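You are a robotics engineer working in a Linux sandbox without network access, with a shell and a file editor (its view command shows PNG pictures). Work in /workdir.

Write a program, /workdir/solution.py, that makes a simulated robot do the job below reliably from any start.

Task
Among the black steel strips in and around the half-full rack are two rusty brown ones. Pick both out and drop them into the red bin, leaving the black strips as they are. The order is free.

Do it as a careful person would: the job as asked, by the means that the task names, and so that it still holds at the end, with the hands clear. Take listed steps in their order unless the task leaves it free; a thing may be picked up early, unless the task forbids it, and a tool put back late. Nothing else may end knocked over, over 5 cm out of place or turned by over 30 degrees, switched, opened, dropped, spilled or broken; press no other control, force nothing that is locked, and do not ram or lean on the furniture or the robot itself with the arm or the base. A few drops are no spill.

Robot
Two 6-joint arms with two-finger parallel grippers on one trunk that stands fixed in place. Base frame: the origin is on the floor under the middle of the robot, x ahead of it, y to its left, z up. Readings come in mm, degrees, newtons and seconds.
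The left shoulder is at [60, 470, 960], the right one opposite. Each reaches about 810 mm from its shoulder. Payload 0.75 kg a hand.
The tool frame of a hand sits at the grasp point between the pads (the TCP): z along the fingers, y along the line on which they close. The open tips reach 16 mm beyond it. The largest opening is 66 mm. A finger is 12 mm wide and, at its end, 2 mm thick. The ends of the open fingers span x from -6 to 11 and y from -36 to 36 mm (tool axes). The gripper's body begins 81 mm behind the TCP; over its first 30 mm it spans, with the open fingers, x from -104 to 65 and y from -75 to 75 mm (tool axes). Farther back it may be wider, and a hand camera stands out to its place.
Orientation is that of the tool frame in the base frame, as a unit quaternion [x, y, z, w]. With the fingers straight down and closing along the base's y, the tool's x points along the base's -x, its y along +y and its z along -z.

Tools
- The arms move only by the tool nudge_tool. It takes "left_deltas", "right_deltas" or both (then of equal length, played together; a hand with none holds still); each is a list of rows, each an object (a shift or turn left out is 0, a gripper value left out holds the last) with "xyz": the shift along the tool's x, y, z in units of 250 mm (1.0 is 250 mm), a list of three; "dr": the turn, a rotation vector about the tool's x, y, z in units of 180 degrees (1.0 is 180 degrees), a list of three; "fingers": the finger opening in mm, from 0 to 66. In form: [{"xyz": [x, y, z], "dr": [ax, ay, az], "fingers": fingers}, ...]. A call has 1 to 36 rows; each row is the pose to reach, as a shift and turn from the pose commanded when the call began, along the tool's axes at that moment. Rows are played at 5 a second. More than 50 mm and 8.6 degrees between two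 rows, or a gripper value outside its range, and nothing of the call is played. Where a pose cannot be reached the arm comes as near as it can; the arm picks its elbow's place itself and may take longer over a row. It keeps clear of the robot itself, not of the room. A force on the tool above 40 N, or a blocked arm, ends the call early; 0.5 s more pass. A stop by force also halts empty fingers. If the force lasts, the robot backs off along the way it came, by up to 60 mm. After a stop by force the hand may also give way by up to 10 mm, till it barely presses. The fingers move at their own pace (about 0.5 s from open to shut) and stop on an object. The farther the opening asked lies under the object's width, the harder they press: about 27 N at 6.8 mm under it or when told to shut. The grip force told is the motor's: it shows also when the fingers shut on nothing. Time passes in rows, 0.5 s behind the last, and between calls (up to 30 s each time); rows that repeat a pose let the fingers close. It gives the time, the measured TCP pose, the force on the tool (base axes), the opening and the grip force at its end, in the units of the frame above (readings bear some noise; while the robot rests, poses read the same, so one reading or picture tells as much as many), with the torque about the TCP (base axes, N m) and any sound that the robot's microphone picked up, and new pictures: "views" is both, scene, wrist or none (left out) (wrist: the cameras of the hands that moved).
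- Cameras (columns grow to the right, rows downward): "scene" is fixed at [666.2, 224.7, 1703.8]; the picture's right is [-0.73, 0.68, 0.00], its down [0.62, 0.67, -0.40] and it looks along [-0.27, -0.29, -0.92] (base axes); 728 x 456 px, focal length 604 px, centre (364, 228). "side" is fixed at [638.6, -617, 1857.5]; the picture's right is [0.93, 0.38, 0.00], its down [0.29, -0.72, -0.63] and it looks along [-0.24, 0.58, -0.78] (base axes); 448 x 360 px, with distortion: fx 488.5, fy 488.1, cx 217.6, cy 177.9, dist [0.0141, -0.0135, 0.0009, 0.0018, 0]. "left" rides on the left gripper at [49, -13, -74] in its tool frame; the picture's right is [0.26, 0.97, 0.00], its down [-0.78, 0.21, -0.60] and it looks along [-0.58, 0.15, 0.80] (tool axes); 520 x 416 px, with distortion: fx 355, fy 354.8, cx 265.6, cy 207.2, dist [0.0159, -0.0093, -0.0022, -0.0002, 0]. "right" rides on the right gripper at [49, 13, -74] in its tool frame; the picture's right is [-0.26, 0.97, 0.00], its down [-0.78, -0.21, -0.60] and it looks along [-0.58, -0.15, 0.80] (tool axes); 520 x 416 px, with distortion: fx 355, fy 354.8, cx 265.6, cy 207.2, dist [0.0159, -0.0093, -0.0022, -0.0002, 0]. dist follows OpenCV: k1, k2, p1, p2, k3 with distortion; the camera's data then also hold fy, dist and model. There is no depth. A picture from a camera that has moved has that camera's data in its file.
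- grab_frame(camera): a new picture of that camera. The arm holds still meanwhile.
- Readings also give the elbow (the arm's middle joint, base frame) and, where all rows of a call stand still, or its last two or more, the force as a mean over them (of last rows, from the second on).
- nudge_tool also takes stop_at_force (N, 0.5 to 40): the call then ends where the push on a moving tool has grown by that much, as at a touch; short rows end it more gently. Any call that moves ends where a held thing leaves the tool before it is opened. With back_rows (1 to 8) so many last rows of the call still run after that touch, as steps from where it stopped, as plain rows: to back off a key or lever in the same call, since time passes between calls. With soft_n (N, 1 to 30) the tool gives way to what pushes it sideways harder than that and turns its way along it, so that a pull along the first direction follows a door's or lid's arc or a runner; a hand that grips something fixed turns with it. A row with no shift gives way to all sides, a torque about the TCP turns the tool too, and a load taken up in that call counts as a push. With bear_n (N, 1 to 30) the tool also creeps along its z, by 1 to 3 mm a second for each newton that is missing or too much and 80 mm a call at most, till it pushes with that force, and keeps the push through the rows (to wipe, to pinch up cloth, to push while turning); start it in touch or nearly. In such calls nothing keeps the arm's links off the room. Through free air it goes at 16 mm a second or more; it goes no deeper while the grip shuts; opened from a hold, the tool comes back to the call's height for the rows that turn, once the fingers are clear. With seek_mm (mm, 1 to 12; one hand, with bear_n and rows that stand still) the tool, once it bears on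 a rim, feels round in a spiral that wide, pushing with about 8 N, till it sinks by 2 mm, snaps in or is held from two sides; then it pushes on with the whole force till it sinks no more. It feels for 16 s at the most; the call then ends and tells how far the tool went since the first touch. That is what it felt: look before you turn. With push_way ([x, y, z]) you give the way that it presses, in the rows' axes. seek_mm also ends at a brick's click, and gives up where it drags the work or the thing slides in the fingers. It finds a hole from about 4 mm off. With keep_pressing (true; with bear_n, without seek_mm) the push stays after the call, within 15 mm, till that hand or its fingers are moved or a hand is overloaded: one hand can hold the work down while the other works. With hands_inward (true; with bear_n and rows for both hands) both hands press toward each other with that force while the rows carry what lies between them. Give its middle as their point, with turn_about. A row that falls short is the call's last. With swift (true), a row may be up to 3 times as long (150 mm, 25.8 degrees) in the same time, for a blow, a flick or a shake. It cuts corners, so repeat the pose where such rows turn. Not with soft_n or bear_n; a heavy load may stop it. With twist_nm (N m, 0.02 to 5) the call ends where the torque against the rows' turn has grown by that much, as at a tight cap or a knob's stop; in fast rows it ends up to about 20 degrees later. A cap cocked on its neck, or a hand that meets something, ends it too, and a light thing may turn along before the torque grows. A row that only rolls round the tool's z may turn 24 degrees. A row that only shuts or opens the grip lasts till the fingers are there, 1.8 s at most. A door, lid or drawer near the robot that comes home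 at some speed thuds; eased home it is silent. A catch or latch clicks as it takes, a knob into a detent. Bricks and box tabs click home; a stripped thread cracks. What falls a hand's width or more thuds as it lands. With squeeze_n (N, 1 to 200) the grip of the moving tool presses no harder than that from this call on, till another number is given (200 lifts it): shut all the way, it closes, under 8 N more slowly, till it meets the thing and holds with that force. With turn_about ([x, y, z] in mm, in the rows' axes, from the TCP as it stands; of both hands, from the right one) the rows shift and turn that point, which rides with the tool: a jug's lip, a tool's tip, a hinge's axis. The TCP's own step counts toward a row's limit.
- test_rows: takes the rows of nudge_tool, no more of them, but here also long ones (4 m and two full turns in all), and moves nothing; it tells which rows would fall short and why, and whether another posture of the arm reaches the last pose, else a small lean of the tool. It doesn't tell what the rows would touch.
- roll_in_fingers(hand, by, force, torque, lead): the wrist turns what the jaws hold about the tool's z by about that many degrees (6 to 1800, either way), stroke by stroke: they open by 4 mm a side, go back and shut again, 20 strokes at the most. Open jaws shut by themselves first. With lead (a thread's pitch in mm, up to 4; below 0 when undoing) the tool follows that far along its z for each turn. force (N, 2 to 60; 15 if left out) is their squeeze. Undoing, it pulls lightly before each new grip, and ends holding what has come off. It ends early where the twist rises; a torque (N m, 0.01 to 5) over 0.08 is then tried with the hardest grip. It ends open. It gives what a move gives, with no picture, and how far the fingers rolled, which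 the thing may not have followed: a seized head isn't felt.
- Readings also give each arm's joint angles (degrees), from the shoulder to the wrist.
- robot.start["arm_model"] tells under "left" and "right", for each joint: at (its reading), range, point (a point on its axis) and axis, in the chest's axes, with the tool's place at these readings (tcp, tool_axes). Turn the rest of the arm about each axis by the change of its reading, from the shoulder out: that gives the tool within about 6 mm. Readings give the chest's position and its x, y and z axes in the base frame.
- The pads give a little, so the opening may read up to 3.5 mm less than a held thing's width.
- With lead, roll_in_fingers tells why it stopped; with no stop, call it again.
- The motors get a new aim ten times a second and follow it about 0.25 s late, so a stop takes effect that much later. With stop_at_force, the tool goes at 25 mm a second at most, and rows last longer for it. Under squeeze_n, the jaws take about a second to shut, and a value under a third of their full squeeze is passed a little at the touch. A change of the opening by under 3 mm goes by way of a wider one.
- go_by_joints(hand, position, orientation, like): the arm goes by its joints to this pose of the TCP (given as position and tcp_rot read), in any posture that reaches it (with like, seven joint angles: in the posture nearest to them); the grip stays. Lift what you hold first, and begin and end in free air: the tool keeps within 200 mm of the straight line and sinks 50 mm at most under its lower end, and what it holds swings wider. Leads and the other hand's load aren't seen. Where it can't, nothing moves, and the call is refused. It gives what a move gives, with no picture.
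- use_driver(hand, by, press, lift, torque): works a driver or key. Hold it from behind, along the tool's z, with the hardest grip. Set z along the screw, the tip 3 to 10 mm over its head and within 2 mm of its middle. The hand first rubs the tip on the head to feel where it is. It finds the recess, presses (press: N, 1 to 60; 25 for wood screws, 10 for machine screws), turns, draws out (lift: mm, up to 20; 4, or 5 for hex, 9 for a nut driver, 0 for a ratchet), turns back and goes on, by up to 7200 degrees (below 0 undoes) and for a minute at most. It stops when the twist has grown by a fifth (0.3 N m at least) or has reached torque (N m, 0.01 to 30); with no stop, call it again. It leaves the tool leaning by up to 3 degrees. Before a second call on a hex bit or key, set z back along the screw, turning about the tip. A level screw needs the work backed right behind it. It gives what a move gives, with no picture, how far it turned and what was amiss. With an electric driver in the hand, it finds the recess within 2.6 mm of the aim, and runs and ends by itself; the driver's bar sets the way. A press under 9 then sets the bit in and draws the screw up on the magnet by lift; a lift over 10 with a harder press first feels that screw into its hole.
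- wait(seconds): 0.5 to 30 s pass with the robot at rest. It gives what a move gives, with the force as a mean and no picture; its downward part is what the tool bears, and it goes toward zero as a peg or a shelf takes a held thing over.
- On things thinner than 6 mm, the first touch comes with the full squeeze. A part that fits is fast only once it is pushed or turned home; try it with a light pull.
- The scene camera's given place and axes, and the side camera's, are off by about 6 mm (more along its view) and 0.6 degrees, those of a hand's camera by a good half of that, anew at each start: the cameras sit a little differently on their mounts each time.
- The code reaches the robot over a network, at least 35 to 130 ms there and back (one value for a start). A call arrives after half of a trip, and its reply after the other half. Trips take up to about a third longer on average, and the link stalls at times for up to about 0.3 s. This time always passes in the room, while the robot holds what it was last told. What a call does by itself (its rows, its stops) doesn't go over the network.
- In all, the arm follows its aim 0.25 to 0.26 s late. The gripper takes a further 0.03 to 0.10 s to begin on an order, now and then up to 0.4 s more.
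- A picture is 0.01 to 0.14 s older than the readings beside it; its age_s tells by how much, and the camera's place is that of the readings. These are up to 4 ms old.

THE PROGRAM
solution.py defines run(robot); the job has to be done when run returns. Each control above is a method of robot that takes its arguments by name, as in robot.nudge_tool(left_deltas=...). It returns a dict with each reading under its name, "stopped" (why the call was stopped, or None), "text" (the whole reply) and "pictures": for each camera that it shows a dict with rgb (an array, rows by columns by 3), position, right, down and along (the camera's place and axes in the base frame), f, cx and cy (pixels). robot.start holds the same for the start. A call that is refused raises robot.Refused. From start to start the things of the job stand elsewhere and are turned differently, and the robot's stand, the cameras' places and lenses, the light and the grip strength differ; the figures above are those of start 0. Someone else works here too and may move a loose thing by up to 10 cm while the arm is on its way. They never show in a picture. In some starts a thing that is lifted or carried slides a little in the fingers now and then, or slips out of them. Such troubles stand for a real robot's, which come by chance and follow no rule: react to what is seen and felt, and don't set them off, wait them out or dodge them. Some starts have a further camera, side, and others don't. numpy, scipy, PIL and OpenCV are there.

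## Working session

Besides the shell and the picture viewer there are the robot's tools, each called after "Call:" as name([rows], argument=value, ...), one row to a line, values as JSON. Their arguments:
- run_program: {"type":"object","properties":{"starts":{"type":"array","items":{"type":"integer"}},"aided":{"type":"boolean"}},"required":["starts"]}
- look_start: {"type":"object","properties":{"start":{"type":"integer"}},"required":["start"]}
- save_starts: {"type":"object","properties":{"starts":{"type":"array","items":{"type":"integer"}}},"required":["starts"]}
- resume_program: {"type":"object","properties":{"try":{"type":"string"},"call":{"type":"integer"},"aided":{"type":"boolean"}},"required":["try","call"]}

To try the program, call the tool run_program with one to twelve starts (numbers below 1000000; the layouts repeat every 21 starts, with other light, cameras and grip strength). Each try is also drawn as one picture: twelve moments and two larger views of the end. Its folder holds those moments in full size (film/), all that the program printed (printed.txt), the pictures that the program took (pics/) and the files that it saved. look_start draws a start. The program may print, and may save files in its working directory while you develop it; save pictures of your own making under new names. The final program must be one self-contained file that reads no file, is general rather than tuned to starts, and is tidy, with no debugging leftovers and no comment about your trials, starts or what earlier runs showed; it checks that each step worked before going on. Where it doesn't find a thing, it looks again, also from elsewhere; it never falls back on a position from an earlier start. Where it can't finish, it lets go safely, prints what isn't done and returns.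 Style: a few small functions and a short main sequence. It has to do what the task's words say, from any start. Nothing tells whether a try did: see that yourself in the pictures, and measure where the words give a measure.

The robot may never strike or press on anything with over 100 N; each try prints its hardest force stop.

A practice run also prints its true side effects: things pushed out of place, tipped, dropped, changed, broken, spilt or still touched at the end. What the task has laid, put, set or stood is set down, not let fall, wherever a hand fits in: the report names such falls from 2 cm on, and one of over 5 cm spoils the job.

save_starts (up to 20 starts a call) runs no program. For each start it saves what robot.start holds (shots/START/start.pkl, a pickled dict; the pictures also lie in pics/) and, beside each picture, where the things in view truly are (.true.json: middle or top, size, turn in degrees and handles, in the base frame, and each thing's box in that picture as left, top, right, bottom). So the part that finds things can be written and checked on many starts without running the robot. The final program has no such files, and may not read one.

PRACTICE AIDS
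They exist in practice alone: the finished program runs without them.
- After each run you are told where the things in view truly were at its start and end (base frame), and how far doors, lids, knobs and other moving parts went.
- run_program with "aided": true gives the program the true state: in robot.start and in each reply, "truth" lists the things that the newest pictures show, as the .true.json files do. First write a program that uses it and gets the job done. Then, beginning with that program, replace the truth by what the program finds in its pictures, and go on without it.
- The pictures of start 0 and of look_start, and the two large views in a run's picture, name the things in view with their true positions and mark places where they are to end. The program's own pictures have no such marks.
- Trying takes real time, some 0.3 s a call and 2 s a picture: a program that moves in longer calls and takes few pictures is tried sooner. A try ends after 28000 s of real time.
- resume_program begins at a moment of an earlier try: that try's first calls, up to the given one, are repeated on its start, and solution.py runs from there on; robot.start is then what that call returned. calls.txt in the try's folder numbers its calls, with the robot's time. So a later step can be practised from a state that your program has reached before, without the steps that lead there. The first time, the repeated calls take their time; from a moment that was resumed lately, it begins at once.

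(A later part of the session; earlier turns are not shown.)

Call:
run_program(starts=[212,213,214,215,216,217,218,219,220,221,222,223])

```text
start 212: the program ran to its end; ended at 82 s after 72 calls; force stops 0; side effects: none; picture: runs/030_start212/film.png
truly, at the start (base frame, mm): rusty strip middle [310.0, 82.0, 788.0], turned 67.0 degrees; reject bin middle [523.0, 86.0, 802.0], turned 2.0 degrees; rusty strip middle [313.0, -48.0, 788.0], turned 127.0 degrees; racked strip middle [279.0, -75.0, 788.0], turned -34.0 degrees; racked strip middle [284.0, -65.0, 788.0], turned 33.0 degrees; racked strip middle [289.0, -74.0, 788.0], turned 20.0 degrees; racked strip middle [282.0, -83.0, 788.0], turned 164.0 degrees; racked strip middle [272.0, -66.0, 788.0], turned -166.0 degrees; racked strip middle [294.0, -67.0, 788.0], turned -79.0 degrees; racked strip middle [279.0, -57.0, 788.0], turned -40.0 degrees; racked strip middle [293.0, -82.0, 788.0], turned 92.0 degrees; racked strip middle [272.0, -82.0, 788.0], turned 154.0 degrees; racked strip middle [298.0, -75.0, 788.0], turned -125.0 degrees; racked strip middle [279.0, -91.0, 788.0], turned 42.0 degrees; racked strip middle [288.0, -92.0, 788.0], turned -80.0 degrees; racked strip middle [284.0, -48.0, 788.0], turned 33.0 degrees
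truly, at the end (base frame, mm): rusty strip middle [497.0, 32.0, 746.0], turned -115.0 degrees; reject bin middle [523.0, 86.0, 802.0], turned 2.0 degrees; rusty strip middle [514.0, 58.0, 745.0], turned 73.0 degrees; racked strip middle [336.0, 193.0, 788.0], turned 43.0 degrees; racked strip middle [317.0, -92.0, 788.0], turned 16.0 degrees; racked strip middle [307.0, -91.0, 788.0], turned 143.0 degrees; racked strip middle [277.0, -92.0, 788.0], turned 35.0 degrees; racked strip middle [298.0, -91.0, 788.0], turned 109.0 degrees; racked strip middle [288.0, -91.0, 788.0], turned -80.0 degrees; racked strip middle [300.0, 168.0, 788.0], turned 18.0 degrees; racked strip middle [328.0, -91.0, 787.0], turned -21.0 degrees; racked strip middle [337.0, -91.0, 788.0], turned 125.0 degrees; racked strip middle [347.0, -92.0, 787.0], turned 22.0 degrees; racked strip middle [302.0, -83.0, 787.0], turned -2.0 degrees; racked strip middle [322.0, -83.0, 788.0], turned -165.0 degrees; racked strip middle [312.0, -82.0, 787.0], turned -59.0 degrees
Both rusty strips are in the bin.

start 213: the program ran to its end; ended at 81 s after 73 calls; force stops 0; side effects: none; picture: runs/030_start213/film.png
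truly, at the start (base frame, mm): rusty strip middle [310.0, 32.0, 788.0], turned 65.0 degrees; reject bin middle [518.0, -32.0, 802.0], turned -7.0 degrees; rusty strip middle [314.0, -99.0, 788.0], turned 166.0 degrees; racked strip middle [291.0, 83.0, 788.0], turned 133.0 degrees; racked strip middle [282.0, 84.0, 788.0], turned -156.0 degrees; racked strip middle [287.0, 92.0, 788.0], turned -149.0 degrees; racked strip middle [285.0, 76.0, 788.0], turned -36.0 degrees; racked strip middle [295.0, 92.0, 788.0], turned -17.0 degrees; racked strip middle [296.0, 76.0, 788.0], turned 63.0 degrees; racked strip middle [276.0, 91.0, 788.0], turned -92.0 degrees; racked strip middle [301.0, 82.0, 788.0], turned -88.0 degrees; racked strip middle [274.0, 76.0, 787.0], turned -28.0 degrees; racked strip middle [292.0, 100.0, 787.0], turned 127.0 degrees; racked strip middle [281.0, 102.0, 788.0], turned -168.0 degrees; racked strip middle [290.0, 65.0, 788.0], turned -100.0 degrees; racked strip middle [305.0, 92.0, 788.0], turned -13.0 degrees
truly, at the end (base frame, mm): rusty strip middle [488.0, -85.0, 746.0], turned -137.0 degrees; reject bin middle [518.0, -32.0, 802.0], turned -7.0 degrees; rusty strip middle [489.0, -100.0, 746.0], turned -149.0 degrees; racked strip middle [288.0, -142.0, 788.0], turned -79.0 degrees; racked strip middle [309.0, -142.0, 787.0], turned 124.0 degrees; racked strip middle [317.0, -142.0, 788.0], turned 16.0 degrees; racked strip middle [298.0, -141.0, 788.0], turned 110.0 degrees; racked strip middle [278.0, -142.0, 788.0], turned 39.0 degrees; racked strip middle [328.0, -141.0, 788.0], turned -28.0 degrees; racked strip middle [338.0, -143.0, 788.0], turned 154.0 degrees; racked strip middle [347.0, -142.0, 788.0], turned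 17.0 degrees; racked strip middle [302.0, -133.0, 788.0], turned -2.0 degrees; racked strip middle [284.0, -133.0, 788.0], turned 162.0 degrees; racked strip middle [313.0, -133.0, 788.0], turned -39.0 degrees; racked strip middle [293.0, -132.0, 788.0], turned 92.0 degrees; racked strip middle [324.0, -133.0, 788.0], turned -164.0 degrees
Both rusty strips are in the bin.

start 214: the program ran to its end; ended at 86 s after 73 calls; force stops 0; side effects: none; picture: runs/030_start214/film.png
truly, at the start (base frame, mm): rusty strip middle [310.0, 82.0, 788.0], turned 67.0 degrees; reject bin middle [553.0, 19.0, 802.0], turned 10.0 degrees; rusty strip middle [313.0, -48.0, 788.0], turned 127.0 degrees; racked strip middle [282.0, -82.0, 788.0], turned 164.0 degrees; racked strip middle [279.0, -75.0, 788.0], turned -34.0 degrees; racked strip middle [272.0, -82.0, 788.0], turned 154.0 degrees; racked strip middle [279.0, -91.0, 788.0], turned 42.0 degrees; racked strip middle [289.0, -74.0, 788.0], turned 20.0 degrees; racked strip middle [293.0, -82.0, 788.0], turned 92.0 degrees; racked strip middle [288.0, -92.0, 788.0], turned -80.0 degrees; racked strip middle [284.0, -65.0, 788.0], turned 33.0 degrees; racked strip middle [298.0, -75.0, 788.0], turned -125.0 degrees; racked strip middle [298.0, -91.0, 788.0], turned 109.0 degrees; racked strip middle [272.0, -66.0, 788.0], turned -166.0 degrees; racked strip middle [294.0, -66.0, 788.0], turned -79.0 degrees; racked strip middle [304.0, -83.0, 788.0], turned -1.0 degrees
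truly, at the end (base frame, mm): rusty strip middle [506.0, -59.0, 745.0], turned -71.0 degrees; reject bin middle [553.0, 19.0, 802.0], turned 10.0 degrees; rusty strip middle [520.0, -50.0, 745.0], turned -77.0 degrees; racked strip middle [317.0, -92.0, 788.0], turned 14.0 degrees; racked strip middle [307.0, -91.0, 788.0], turned 143.0 degrees; racked strip middle [298.0, -91.0, 788.0], turned 109.0 degrees; racked strip middle [277.0, -92.0, 788.0], turned 40.0 degrees; racked strip middle [288.0, -91.0, 788.0], turned -79.0 degrees; racked strip middle [328.0, -91.0, 787.0], turned -23.0 degrees; racked strip middle [337.0, -91.0, 788.0], turned 125.0 degrees; racked strip middle [347.0, -92.0, 788.0], turned 16.0 degrees; racked strip middle [358.0, -93.0, 788.0], turned 74.0 degrees; racked strip middle [302.0, -83.0, 787.0], turned 8.0 degrees; racked strip middle [305.0, 177.0, 788.0], turned 175.0 degrees; racked strip middle [322.0, -83.0, 788.0], turned -165.0 degrees; racked strip middle [312.0, -82.0, 787.0], turned -58.0 degrees
Both rusty strips are in the bin.

start 215: the program ran to its end; ended at 84 s after 73 calls; force stops 0; side effects: none; picture: runs/030_start215/film.png
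truly, at the start (base frame, mm): rusty strip middle [310.0, 82.0, 788.0], turned 67.0 degrees; reject bin middle [507.0, -67.0, 802.0], turned 177.0 degrees; rusty strip middle [313.0, -48.0, 788.0], turned 127.0 degrees; racked strip middle [279.0, 82.0, 788.0], turned -177.0 degrees; racked strip middle [274.0, 90.0, 788.0], turned -158.0 degrees; racked strip middle [275.0, 74.0, 788.0], turned 109.0 degrees; racked strip middle [284.0, 90.0, 788.0], turned -173.0 degrees; racked strip middle [280.0, 98.0, 788.0], turned -71.0 degrees; racked strip middle [284.0, 72.0, 788.0], turned -126.0 degrees; racked strip middle [281.0, 64.0, 788.0], turned -7.0 degrees; racked strip middle [291.0, 99.0, 788.0], turned -28.0 degrees; racked strip middle [275.0, 107.0, 788.0], turned -102.0 degrees; racked strip middle [284.0, 108.0, 788.0], turned -168.0 degrees; racked strip middle [274.0, 57.0, 788.0], turned 148.0 degrees; racked strip middle [284.0, 56.0, 788.0], turned -14.0 degrees; racked strip middle [296.0, 109.0, 788.0], turned 66.0 degrees
truly, at the end (base frame, mm): rusty strip middle [483.0, -80.0, 747.0], turned 153.0 degrees; reject bin middle [507.0, -67.0, 802.0], turned 177.0 degrees; rusty strip middle [503.0, -93.0, 745.0], turned -115.0 degrees; racked strip middle [317.0, -92.0, 788.0], turned 12.0 degrees; racked strip middle [307.0, -91.0, 788.0], turned 143.0 degrees; racked strip middle [298.0, -91.0, 788.0], turned 109.0 degrees; racked strip middle [328.0, -91.0, 788.0], turned -35.0 degrees; racked strip middle [288.0, -91.0, 788.0], turned -82.0 degrees; racked strip middle [277.0, -92.0, 788.0], turned 48.0 degrees; racked strip middle [338.0, -91.0, 788.0], turned 125.0 degrees; racked strip middle [347.0, -92.0, 788.0], turned 10.0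 degrees; racked strip middle [358.0, -91.0, 788.0], turned 73.0 degrees; racked strip middle [302.0, -83.0, 787.0], turned 7.0 degrees; racked strip middle [322.0, -83.0, 788.0], turned -165.0 degrees; racked strip middle [312.0, -82.0, 787.0], turned -46.0 degrees; racked strip middle [332.0, -84.0, 788.0], turned 11.0 degrees
Both rusty strips are in the bin.

start 216: the program ran to its end; ended at 77 s after 72 calls; force stops 0; side effects: none; picture: runs/030_start216/film.png
truly, at the start (base frame, mm): rusty strip middle [310.0, 132.0, 788.0], turned 67.0 degrees; reject bin middle [528.0, 106.0, 802.0], turned 171.0 degrees; rusty strip middle [313.0, 2.0, 788.0], turned 127.0 degrees; racked strip middle [288.0, -42.0, 788.0], turned -80.0 degrees; racked strip middle [279.0, -41.0, 788.0], turned 42.0 degrees; racked strip middle [298.0, -41.0, 788.0], turned 109.0 degrees; racked strip middle [282.0, -33.0, 788.0], turned 164.0 degrees; racked strip middle [272.0, -32.0, 788.0], turned 154.0 degrees; racked strip middle [307.0, -41.0, 788.0], turned 143.0 degrees; racked strip middle [293.0, -32.0, 788.0], turned 92.0 degrees; racked strip middle [304.0, -33.0, 788.0], turned -1.0 degrees; racked strip middle [279.0, -25.0, 788.0], turned -34.0 degrees; racked strip middle [319.0, -42.0, 788.0], turned 11.0 degrees; racked strip middle [289.0, -24.0, 788.0], turned 20.0 degrees; racked strip middle [298.0, -25.0, 788.0], turned -125.0 degrees; racked strip middle [314.0, -34.0, 788.0], turned -40.0 degrees
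truly, at the end (base frame, mm): rusty strip middle [525.0, 15.0, 745.0], turned 174.0 degrees; reject bin middle [528.0, 106.0, 802.0], turned 171.0 degrees; rusty strip middle [476.0, 57.0, 745.0], turned -114.0 degrees; racked strip middle [305.0, 227.0, 788.0], turned 175.0 degrees; racked strip middle [286.0, 210.0, 788.0], turned -76.0 degrees; racked strip middle [302.0, 219.0, 788.0], turned 22.0 degrees; racked strip middle [315.0, 226.0, 788.0], turned -166.0 degrees; racked strip middle [295.0, 210.0, 788.0], turned 114.0 degrees; racked strip middle [337.0, 244.0, 788.0], turned 47.0 degrees; racked strip middle [280.0, 200.0, 788.0], turned -131.0 degrees; racked strip middle [311.0, 219.0, 788.0], turned 64.0 degrees; racked strip middle [331.0, 234.0, 788.0], turned -91.0 degrees; racked strip middle [290.0, 201.0, 788.0], turned 152.0 degrees; racked strip middle [325.0, 227.0, 788.0], turned 178.0 degrees; racked strip middle [351.0, 253.0, 788.0], turned 121.0 degrees; racked strip middle [346.0, 245.0, 788.0], turned 114.0 degrees
Both rusty strips are in the bin.

start 217: the program ran to its end; ended at 87 s after 78 calls; force stops 0; side effects: none; picture: runs/030_start217/film.png
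truly, at the start (base frame, mm): rusty strip middle [310.0, 132.0, 788.0], turned 67.0 degrees; reject bin middle [568.0, 87.0, 802.0], turned -175.0 degrees; rusty strip middle [313.0, 2.0, 788.0], turned 127.0 degrees; racked strip middle [288.0, -42.0, 788.0], turned -80.0 degrees; racked strip middle [279.0, -41.0, 788.0], turned 42.0 degrees; racked strip middle [298.0, -41.0, 788.0], turned 109.0 degrees; racked strip middle [307.0, -41.0, 788.0], turned 143.0 degrees; racked strip middle [282.0, -32.0, 788.0], turned 164.0 degrees; racked strip middle [272.0, -32.0, 788.0], turned 154.0 degrees; racked strip middle [293.0, -32.0, 788.0], turned 92.0 degrees; racked strip middle [319.0, -42.0, 788.0], turned 11.0 degrees; racked strip middle [304.0, -33.0, 788.0], turned -1.0 degrees; racked strip middle [314.0, -34.0, 788.0], turned -40.0 degrees; racked strip middle [279.0, -25.0, 788.0], turned -34.0 degrees; racked strip middle [329.0, -43.0, 788.0], turned -54.0 degrees; racked strip middle [289.0, -24.0, 788.0], turned 20.0 degrees
truly, at the end (base frame, mm): rusty strip middle [521.0, 32.0, 745.0], turned -80.0 degrees; reject bin middle [568.0, 87.0, 802.0], turned -175.0 degrees; rusty strip middle [511.0, 30.0, 745.0], turned -88.0 degrees; racked strip middle [305.0, 227.0, 788.0], turned 175.0 degrees; racked strip middle [285.0, 211.0, 788.0], turned -79.0 degrees; racked strip middle [300.0, 218.0, 788.0], turned 23.0 degrees; racked strip middle [336.0, 243.0, 788.0], turned 43.0 degrees; racked strip middle [315.0, 227.0, 788.0], turned -166.0 degrees; racked strip middle [331.0, 236.0, 787.0], turned -83.0 degrees; racked strip middle [295.0, 211.0, 788.0], turned 114.0 degrees; racked strip middle [351.0, 253.0, 788.0], turned 121.0 degrees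; racked strip middle [311.0, 219.0, 788.0], turned 63.0 degrees; racked strip middle [280.0, 200.0, 788.0], turned -131.0 degrees; racked strip middle [346.0, 245.0, 788.0], turned 115.0 degrees; racked strip middle [325.0, 227.0, 788.0], turned 178.0 degrees; half-full plating rack middle [324.0, 231.0, 1026.0], turned -91.0 degrees
Both rusty strips are in the bin.

start 218: the program ran to its end; ended at 81 s after 74 calls; force stops 0; side effects: none; picture: runs/030_start218/film.png
truly, at the start (base frame, mm): reject bin middle [537.0, 103.0, 802.0], turned -16.0 degrees; rusty strip middle [313.0, -48.0, 788.0], turned 127.0 degrees; racked strip middle [279.0, -91.0, 788.0], turned 42.0 degrees; racked strip middle [288.0, -92.0, 788.0], turned -80.0 degrees; racked strip middle [272.0, -82.0, 788.0], turned 154.0 degrees; racked strip middle [282.0, -82.0, 788.0], turned 164.0 degrees; racked strip middle [298.0, -91.0, 788.0], turned 109.0 degrees; racked strip middle [293.0, -82.0, 788.0], turned 92.0 degrees; racked strip middle [279.0, -75.0, 788.0], turned -34.0 degrees; racked strip middle [307.0, -91.0, 788.0], turned 143.0 degrees; racked strip middle [289.0, -74.0, 788.0], turned 20.0 degrees; racked strip middle [304.0, -83.0, 788.0], turned -1.0 degrees; racked strip middle [298.0, -75.0, 788.0], turned -125.0 degrees; racked strip middle [272.0, -66.0, 788.0], turned -166.0 degrees; racked strip middle [284.0, -65.0, 788.0], turned 33.0 degrees; racked strip middle [294.0, -66.0, 788.0], turned -79.0 degrees
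truly, at the end (base frame, mm): reject bin middle [537.0, 103.0, 802.0], turned -16.0 degrees; rusty strip middle [500.0, 54.0, 746.0], turned -114.0 degrees; racked strip middle [317.0, -92.0, 788.0], turned 15.0 degrees; racked strip middle [307.0, -91.0, 788.0], turned 143.0 degrees; racked strip middle [298.0, -91.0, 788.0], turned 109.0 degrees; racked strip middle [277.0, -92.0, 788.0], turned 35.0 degrees; racked strip middle [288.0, -91.0, 788.0], turned -80.0 degrees; racked strip middle [328.0, -91.0, 788.0], turned -38.0 degrees; racked strip middle [302.0, -83.0, 788.0], turned 2.0 degrees; racked strip middle [322.0, -83.0, 788.0], turned -165.0 degrees; racked strip middle [312.0, -82.0, 788.0], turned -44.0 degrees; racked strip middle [293.0, -82.0, 788.0], turned 92.0 degrees; racked strip middle [282.0, -82.0, 788.0], turned 164.0 degrees; racked strip middle [272.0, -82.0, 788.0], turned 154.0 degrees; racked strip middle [298.0, -75.0, 788.0], turned -125.0 degrees; racked strip middle [287.0, -74.0, 788.0], turned 20.0 degrees
Both rusty strips are in the bin.

start 219: the program ran to its end; ended at 81 s after 72 calls; force stops 0; side effects: none; picture: runs/030_start219/film.png
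truly, at the start (base frame, mm): rusty strip middle [310.0, 32.0, 788.0], turned 67.0 degrees; reject bin middle [510.0, 0.0, 802.0], turned 0.0 degrees; rusty strip middle [313.0, -98.0, 788.0], turned 127.0 degrees; racked strip middle [381.0, 151.0, 788.0], turned -111.0 degrees; racked strip middle [370.0, 153.0, 787.0], turned -33.0 degrees; racked strip middle [376.0, 142.0, 787.0], turned 58.0 degrees; racked strip middle [367.0, 145.0, 787.0], turned -168.0 degrees; racked strip middle [381.0, 118.0, 788.0], turned 79.0 degrees; racked strip middle [370.0, 117.0, 788.0], turned -138.0 degrees; racked strip middle [375.0, 109.0, 788.0], turned 144.0 degrees; racked strip middle [381.0, 101.0, 788.0], turned 74.0 degrees; racked strip middle [351.0, 118.0, 788.0], turned -96.0 degrees; racked strip middle [376.0, 92.0, 788.0], turned 35.0 degrees; racked strip middle [380.0, 82.0, 788.0], turned -162.0 degrees; racked strip middle [355.0, 91.0, 788.0], turned -114.0 degrees; half-full plating rack middle [324.0, 131.0, 1026.0], turned -91.0 degrees
truly, at the end (base frame, mm): rusty strip middle [466.0, -54.0, 746.0], turned -116.0 degrees; reject bin middle [510.0, 0.0, 802.0], turned 0.0 degrees; rusty strip middle [465.0, -39.0, 745.0], turned -121.0 degrees; racked strip middle [309.0, -142.0, 788.0], turned 147.0 degrees; racked strip middle [298.0, -141.0, 788.0], turned 110.0 degrees; racked strip middle [317.0, -142.0, 788.0], turned 30.0 degrees; racked strip middle [277.0, -142.0, 788.0], turned 33.0 degrees; racked strip middle [288.0, -140.0, 788.0], turned -86.0 degrees; racked strip middle [328.0, -141.0, 787.0], turned -24.0 degrees; racked strip middle [339.0, -143.0, 788.0], turned 137.0 degrees; racked strip middle [347.0, -142.0, 788.0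], turned 31.0 degrees; racked strip middle [302.0, -133.0, 787.0], turned 8.0 degrees; racked strip middle [284.0, -133.0, 788.0], turned 158.0 degrees; racked strip middle [312.0, -132.0, 787.0], turned -27.0 degrees; racked strip middle [293.0, -132.0, 788.0], turned 93.0 degrees; racked strip middle [324.0, -133.0, 788.0], turned -161.0 degrees
Both rusty strips are in the bin.

start 220: the program ran to its end; ended at 78 s after 71 calls; force stops 0; side effects: none; picture: runs/030_start220/film.png
truly, at the start (base frame, mm): rusty strip middle [310.0, 132.0, 788.0], turned 67.0 degrees; reject bin middle [525.0, 104.0, 802.0], turned -178.0 degrees; rusty strip middle [313.0, 2.0, 788.0], turned 127.0 degrees; racked strip middle [293.0, -32.0, 788.0], turned 92.0 degrees; racked strip middle [288.0, -42.0, 788.0], turned -80.0 degrees; racked strip middle [298.0, -41.0, 788.0], turned 109.0 degrees; racked strip middle [282.0, -32.0, 788.0], turned 164.0 degrees; racked strip middle [289.0, -24.0, 788.0], turned 20.0 degrees; racked strip middle [298.0, -25.0, 788.0], turned -125.0 degrees; racked strip middle [279.0, -41.0, 788.0], turned 42.0 degrees; racked strip middle [304.0, -33.0, 788.0], turned -1.0 degrees; racked strip middle [279.0, -25.0, 788.0], turned -34.0 degrees; racked strip middle [307.0, -41.0, 788.0], turned 143.0 degrees; racked strip middle [294.0, -16.0, 788.0], turned -79.0 degrees; racked strip middle [284.0, -15.0, 788.0], turned 33.0 degrees; racked strip middle [314.0, -34.0, 788.0], turned -40.0 degrees
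truly, at the end (base frame, mm): rusty strip middle [483.0, 73.0, 749.0], turned -56.0 degrees; reject bin middle [525.0, 104.0, 802.0], turned -178.0 degrees; rusty strip middle [474.0, 37.0, 746.0], turned -108.0 degrees; racked strip middle [307.0, 227.0, 788.0], turned 168.0 degrees; racked strip middle [300.0, 218.0, 788.0], turned 28.0 degrees; racked strip middle [317.0, 227.0, 788.0], turned -161.0 degrees; racked strip middle [336.0, 243.0, 788.0], turned 36.0 degrees; racked strip middle [311.0, 219.0, 788.0], turned 63.0 degrees; racked strip middle [331.0, 237.0, 787.0], turned -95.0 degrees; racked strip middle [306.0, 210.0, 788.0], turned -98.0 degrees; racked strip middle [327.0, 227.0, 788.0], turned 167.0 degrees; racked strip middle [346.0, 245.0, 788.0], turned 115.0 degrees; racked strip middle [352.0, 252.0, 788.0], turned 125.0 degrees; half-full plating rack middle [324.0, 231.0, 1026.0], turned -91.0 degrees; racked strip middle [320.0, 218.0, 788.0], turned 28.0 degrees; racked strip middle [300.0, 201.0, 788.0], turned 23.0 degrees
Both rusty strips are in the bin.

start 221: the program ran to its end; ended at 100 s after 86 calls; force stops 0; side effects: none; picture: runs/030_start221/film.png
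truly, at the start (base frame, mm): rusty strip middle [310.0, 132.0, 788.0], turned 67.0 degrees; reject bin middle [533.0, 157.0, 802.0], turned -7.0 degrees; rusty strip middle [313.0, 2.0, 788.0], turned 127.0 degrees; racked strip middle [279.0, -41.0, 788.0], turned 42.0 degrees; racked strip middle [282.0, -33.0, 788.0], turned 164.0 degrees; racked strip middle [288.0, -42.0, 788.0], turned -80.0 degrees; racked strip middle [293.0, -32.0, 788.0], turned 92.0 degrees; racked strip middle [272.0, -32.0, 788.0], turned 154.0 degrees; racked strip middle [279.0, -25.0, 788.0], turned -34.0 degrees; racked strip middle [298.0, -41.0, 788.0], turned 109.0 degrees; racked strip middle [289.0, -24.0, 788.0], turned 20.0 degrees; racked strip middle [298.0, -25.0, 788.0], turned -125.0 degrees; racked strip middle [304.0, -33.0, 788.0], turned -1.0 degrees; racked strip middle [284.0, -15.0, 788.0], turned 33.0 degrees; racked strip middle [294.0, -17.0, 788.0], turned -79.0 degrees; racked strip middle [307.0, -41.0, 788.0], turned 143.0 degrees
truly, at the end (base frame, mm): rusty strip middle [525.0, 116.0, 748.0], turned 145.0 degrees; reject bin middle [533.0, 157.0, 802.0], turned -7.0 degrees; rusty strip middle [507.0, 92.0, 745.0], turned -116.0 degrees; half-full plating rack middle [324.0, 231.0, 1026.0], turned -91.0 degrees; racked strip middle [381.0, 251.0, 788.0], turned -111.0 degrees; racked strip middle [275.0, 157.0, 788.0], turned -102.0 degrees; racked strip middle [366.0, 225.0, 788.0], turned -82.0 degrees; racked strip middle [284.0, 158.0, 788.0], turned -168.0 degrees; racked strip middle [296.0, 159.0, 788.0], turned 65.0 degrees; racked strip middle [370.0, 217.0, 788.0], turned -138.0 degrees; racked strip middle [280.0, 148.0, 788.0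], turned -71.0 degrees; racked strip middle [320.0, 167.0, 788.0], turned 136.0 degrees; racked strip middle [291.0, 149.0, 788.0], turned -28.0 degrees; racked strip middle [274.0, 140.0, 788.0], turned -158.0 degrees; racked strip middle [381.0, 218.0, 788.0], turned 80.0 degrees; racked strip middle [288.0, -42.0, 788.0], turned -80.0 degrees
Both rusty strips are in the bin.

start 222: the program ran to its end; ended at 86 s after 74 calls; force stops 0; side effects: none; picture: runs/030_start222/film.png
truly, at the start (base frame, mm): rusty strip middle [360.0, 82.0, 788.0], turned 67.0 degrees; reject bin middle [583.0, 88.0, 802.0], turned -19.0 degrees; rusty strip middle [363.0, -48.0, 788.0], turned 127.0 degrees; racked strip middle [338.0, -92.0, 788.0], turned -80.0 degrees; racked strip middle [329.0, -91.0, 788.0], turned 42.0 degrees; racked strip middle [348.0, -91.0, 788.0], turned 109.0 degrees; racked strip middle [332.0, -82.0, 788.0], turned 164.0 degrees; racked strip middle [322.0, -82.0, 788.0], turned 154.0 degrees; racked strip middle [357.0, -91.0, 788.0], turned 143.0 degrees; racked strip middle [343.0, -82.0, 788.0], turned 92.0 degrees; racked strip middle [354.0, -83.0, 788.0], turned -1.0 degrees; racked strip middle [329.0, -75.0, 788.0], turned -34.0 degrees; racked strip middle [339.0, -74.0, 788.0], turned 20.0 degrees; racked strip middle [369.0, -92.0, 788.0], turned 11.0 degrees; racked strip middle [348.0, -75.0, 788.0], turned -125.0 degrees; racked strip middle [364.0, -84.0, 788.0], turned -40.0 degrees
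truly, at the end (base frame, mm): rusty strip middle [538.0, 89.0, 747.0], turned -115.0 degrees; reject bin middle [583.0, 88.0, 802.0], turned -19.0 degrees; rusty strip middle [522.0, 66.0, 745.0], turned -133.0 degrees; racked strip middle [327.0, -92.0, 788.0], turned 44.0 degrees; racked strip middle [355.0, 177.0, 788.0], turned 175.0 degrees; racked strip middle [338.0, -91.0, 788.0], turned -80.0 degrees; racked strip middle [335.0, 161.0, 788.0], turned -77.0 degrees; racked strip middle [348.0, -91.0, 788.0], turned 109.0 degrees; racked strip middle [350.0, 168.0, 788.0], turned 21.0 degrees; racked strip middle [357.0, -91.0, 788.0], turned 143.0 degrees; racked strip middle [322.0, -82.0, 788.0], turned 154.0 degrees; racked strip middle [365.0, 177.0, 788.0], turned -166.0 degrees; racked strip middle [332.0, -82.0, 788.0], turned 164.0 degrees; racked strip middle [367.0, -92.0, 788.0], turned 14.0 degrees; racked strip middle [345.0, 161.0, 788.0], turned 114.0 degrees; racked strip middle [386.0, 193.0, 788.0], turned 45.0 degrees
Both rusty strips are in the bin.

start 223: the program ran to its end; ended at 80 s after 73 calls; force stops 0; side effects: none; picture: runs/030_start223/film.png
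truly, at the start (base frame, mm): rusty strip middle [310.0, 32.0, 788.0], turned 67.0 degrees; reject bin middle [527.0, 32.0, 802.0], turned -6.0 degrees; rusty strip middle [313.0, -98.0, 788.0], turned 127.0 degrees; racked strip middle [286.0, 74.0, 788.0], turned -48.0 degrees; racked strip middle [276.0, 91.0, 788.0], turned -92.0 degrees; racked strip middle [290.0, 65.0, 788.0], turned -99.0 degrees; racked strip middle [290.0, 85.0, 788.0], turned 121.0 degrees; racked strip middle [285.0, 92.0, 788.0], turned -174.0 degrees; racked strip middle [296.0, 76.0, 788.0], turned 64.0 degrees; racked strip middle [299.0, 66.0, 788.0], turned 168.0 degrees; racked strip middle [296.0, 59.0, 788.0], turned 66.0 degrees; racked strip middle [280.0, 100.0, 788.0], turned -131.0 degrees; racked strip middle [301.0, 83.0, 788.0], turned -88.0 degrees; racked strip middle [297.0, 92.0, 788.0], turned -14.0 degrees; racked strip middle [291.0, 49.0, 788.0], turned -28.0 degrees; racked strip middle [305.0, 76.0, 788.0], turned 96.0 degrees
truly, at the end (base frame, mm): rusty strip middle [477.0, -27.0, 745.0], turned -110.0 degrees; reject bin middle [527.0, 32.0, 802.0], turned -5.0 degrees; rusty strip middle [489.0, -23.0, 746.0], turned -118.0 degrees; racked strip middle [317.0, -142.0, 788.0], turned 11.0 degrees; racked strip middle [307.0, -141.0, 788.0], turned 143.0 degrees; racked strip middle [298.0, -141.0, 788.0], turned 109.0 degrees; racked strip middle [288.0, -141.0, 788.0], turned -79.0 degrees; racked strip middle [328.0, -141.0, 787.0], turned -24.0 degrees; racked strip middle [277.0, -142.0, 788.0], turned 42.0 degrees; racked strip middle [338.0, -141.0, 788.0], turned 125.0 degrees; racked strip middle [347.0, -142.0, 788.0], turned 13.0 degrees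; racked strip middle [302.0, -133.0, 787.0], turned 10.0 degrees; racked strip middle [322.0, -133.0, 788.0], turned -165.0 degrees; racked strip middle [312.0, -132.0, 787.0], turned -58.0 degrees; racked strip middle [293.0, -132.0, 788.0], turned 93.0 degrees; racked strip middle [358.0, -141.0, 788.0], turned 73.0 degrees
Both rusty strips are in the bin.
```

```bash
cd /workdir && ls runs/030_start221/pics | grep png | tr '\n' ' '; python3 - <<'E'
import glob,cv2,numpy as np
a=[sorted(glob.glob('/workdir/runs/030_start218/pics/*right.png'))[-1]]
b=sorted(glob.glob('/workdir/runs/030_start221/pics/*right.png'))
print(a,len(b))
ims=[]
for f in a+b:
    im=cv2.imread(f); im=cv2.resize(im,(312,250),interpolation=cv2.INTER_AREA) if f not in a else cv2.resize(im[100:416,80:475],(312,250))
    cv2.putText(im,f.split('start')[1].replace('/pics/',' ')[:7],(4,18),0,0.6,(0,255,255),1); ims.append(im)
while len(ims)%5: ims.append(np.zeros_like(ims[0]))
cv2.imwrite('/tmp/o.png',np.vstack([np.hstack(ims[k:k+5]) for k in range(0,len(ims),5)]))
E
```

```text
000_left.png 000_right.png 000_scene.png 000_side.png 001_scene.png 006_scene.png 009_right.png 011_right.png 013_right.png 016_right.png 017_scene.png 019_right.png 021_right.png 025_right.png 027_right.png 029_right.png 043_scene.png 049_scene.png 056_right.png 057_scene.png 059_right.png 063_right.png 065_right.png 067_right.png 070_right.png 084_scene.png 095_scene.png 101_right.png ['/workdir/runs/030_start218/pics/085_right.png'] 17
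```

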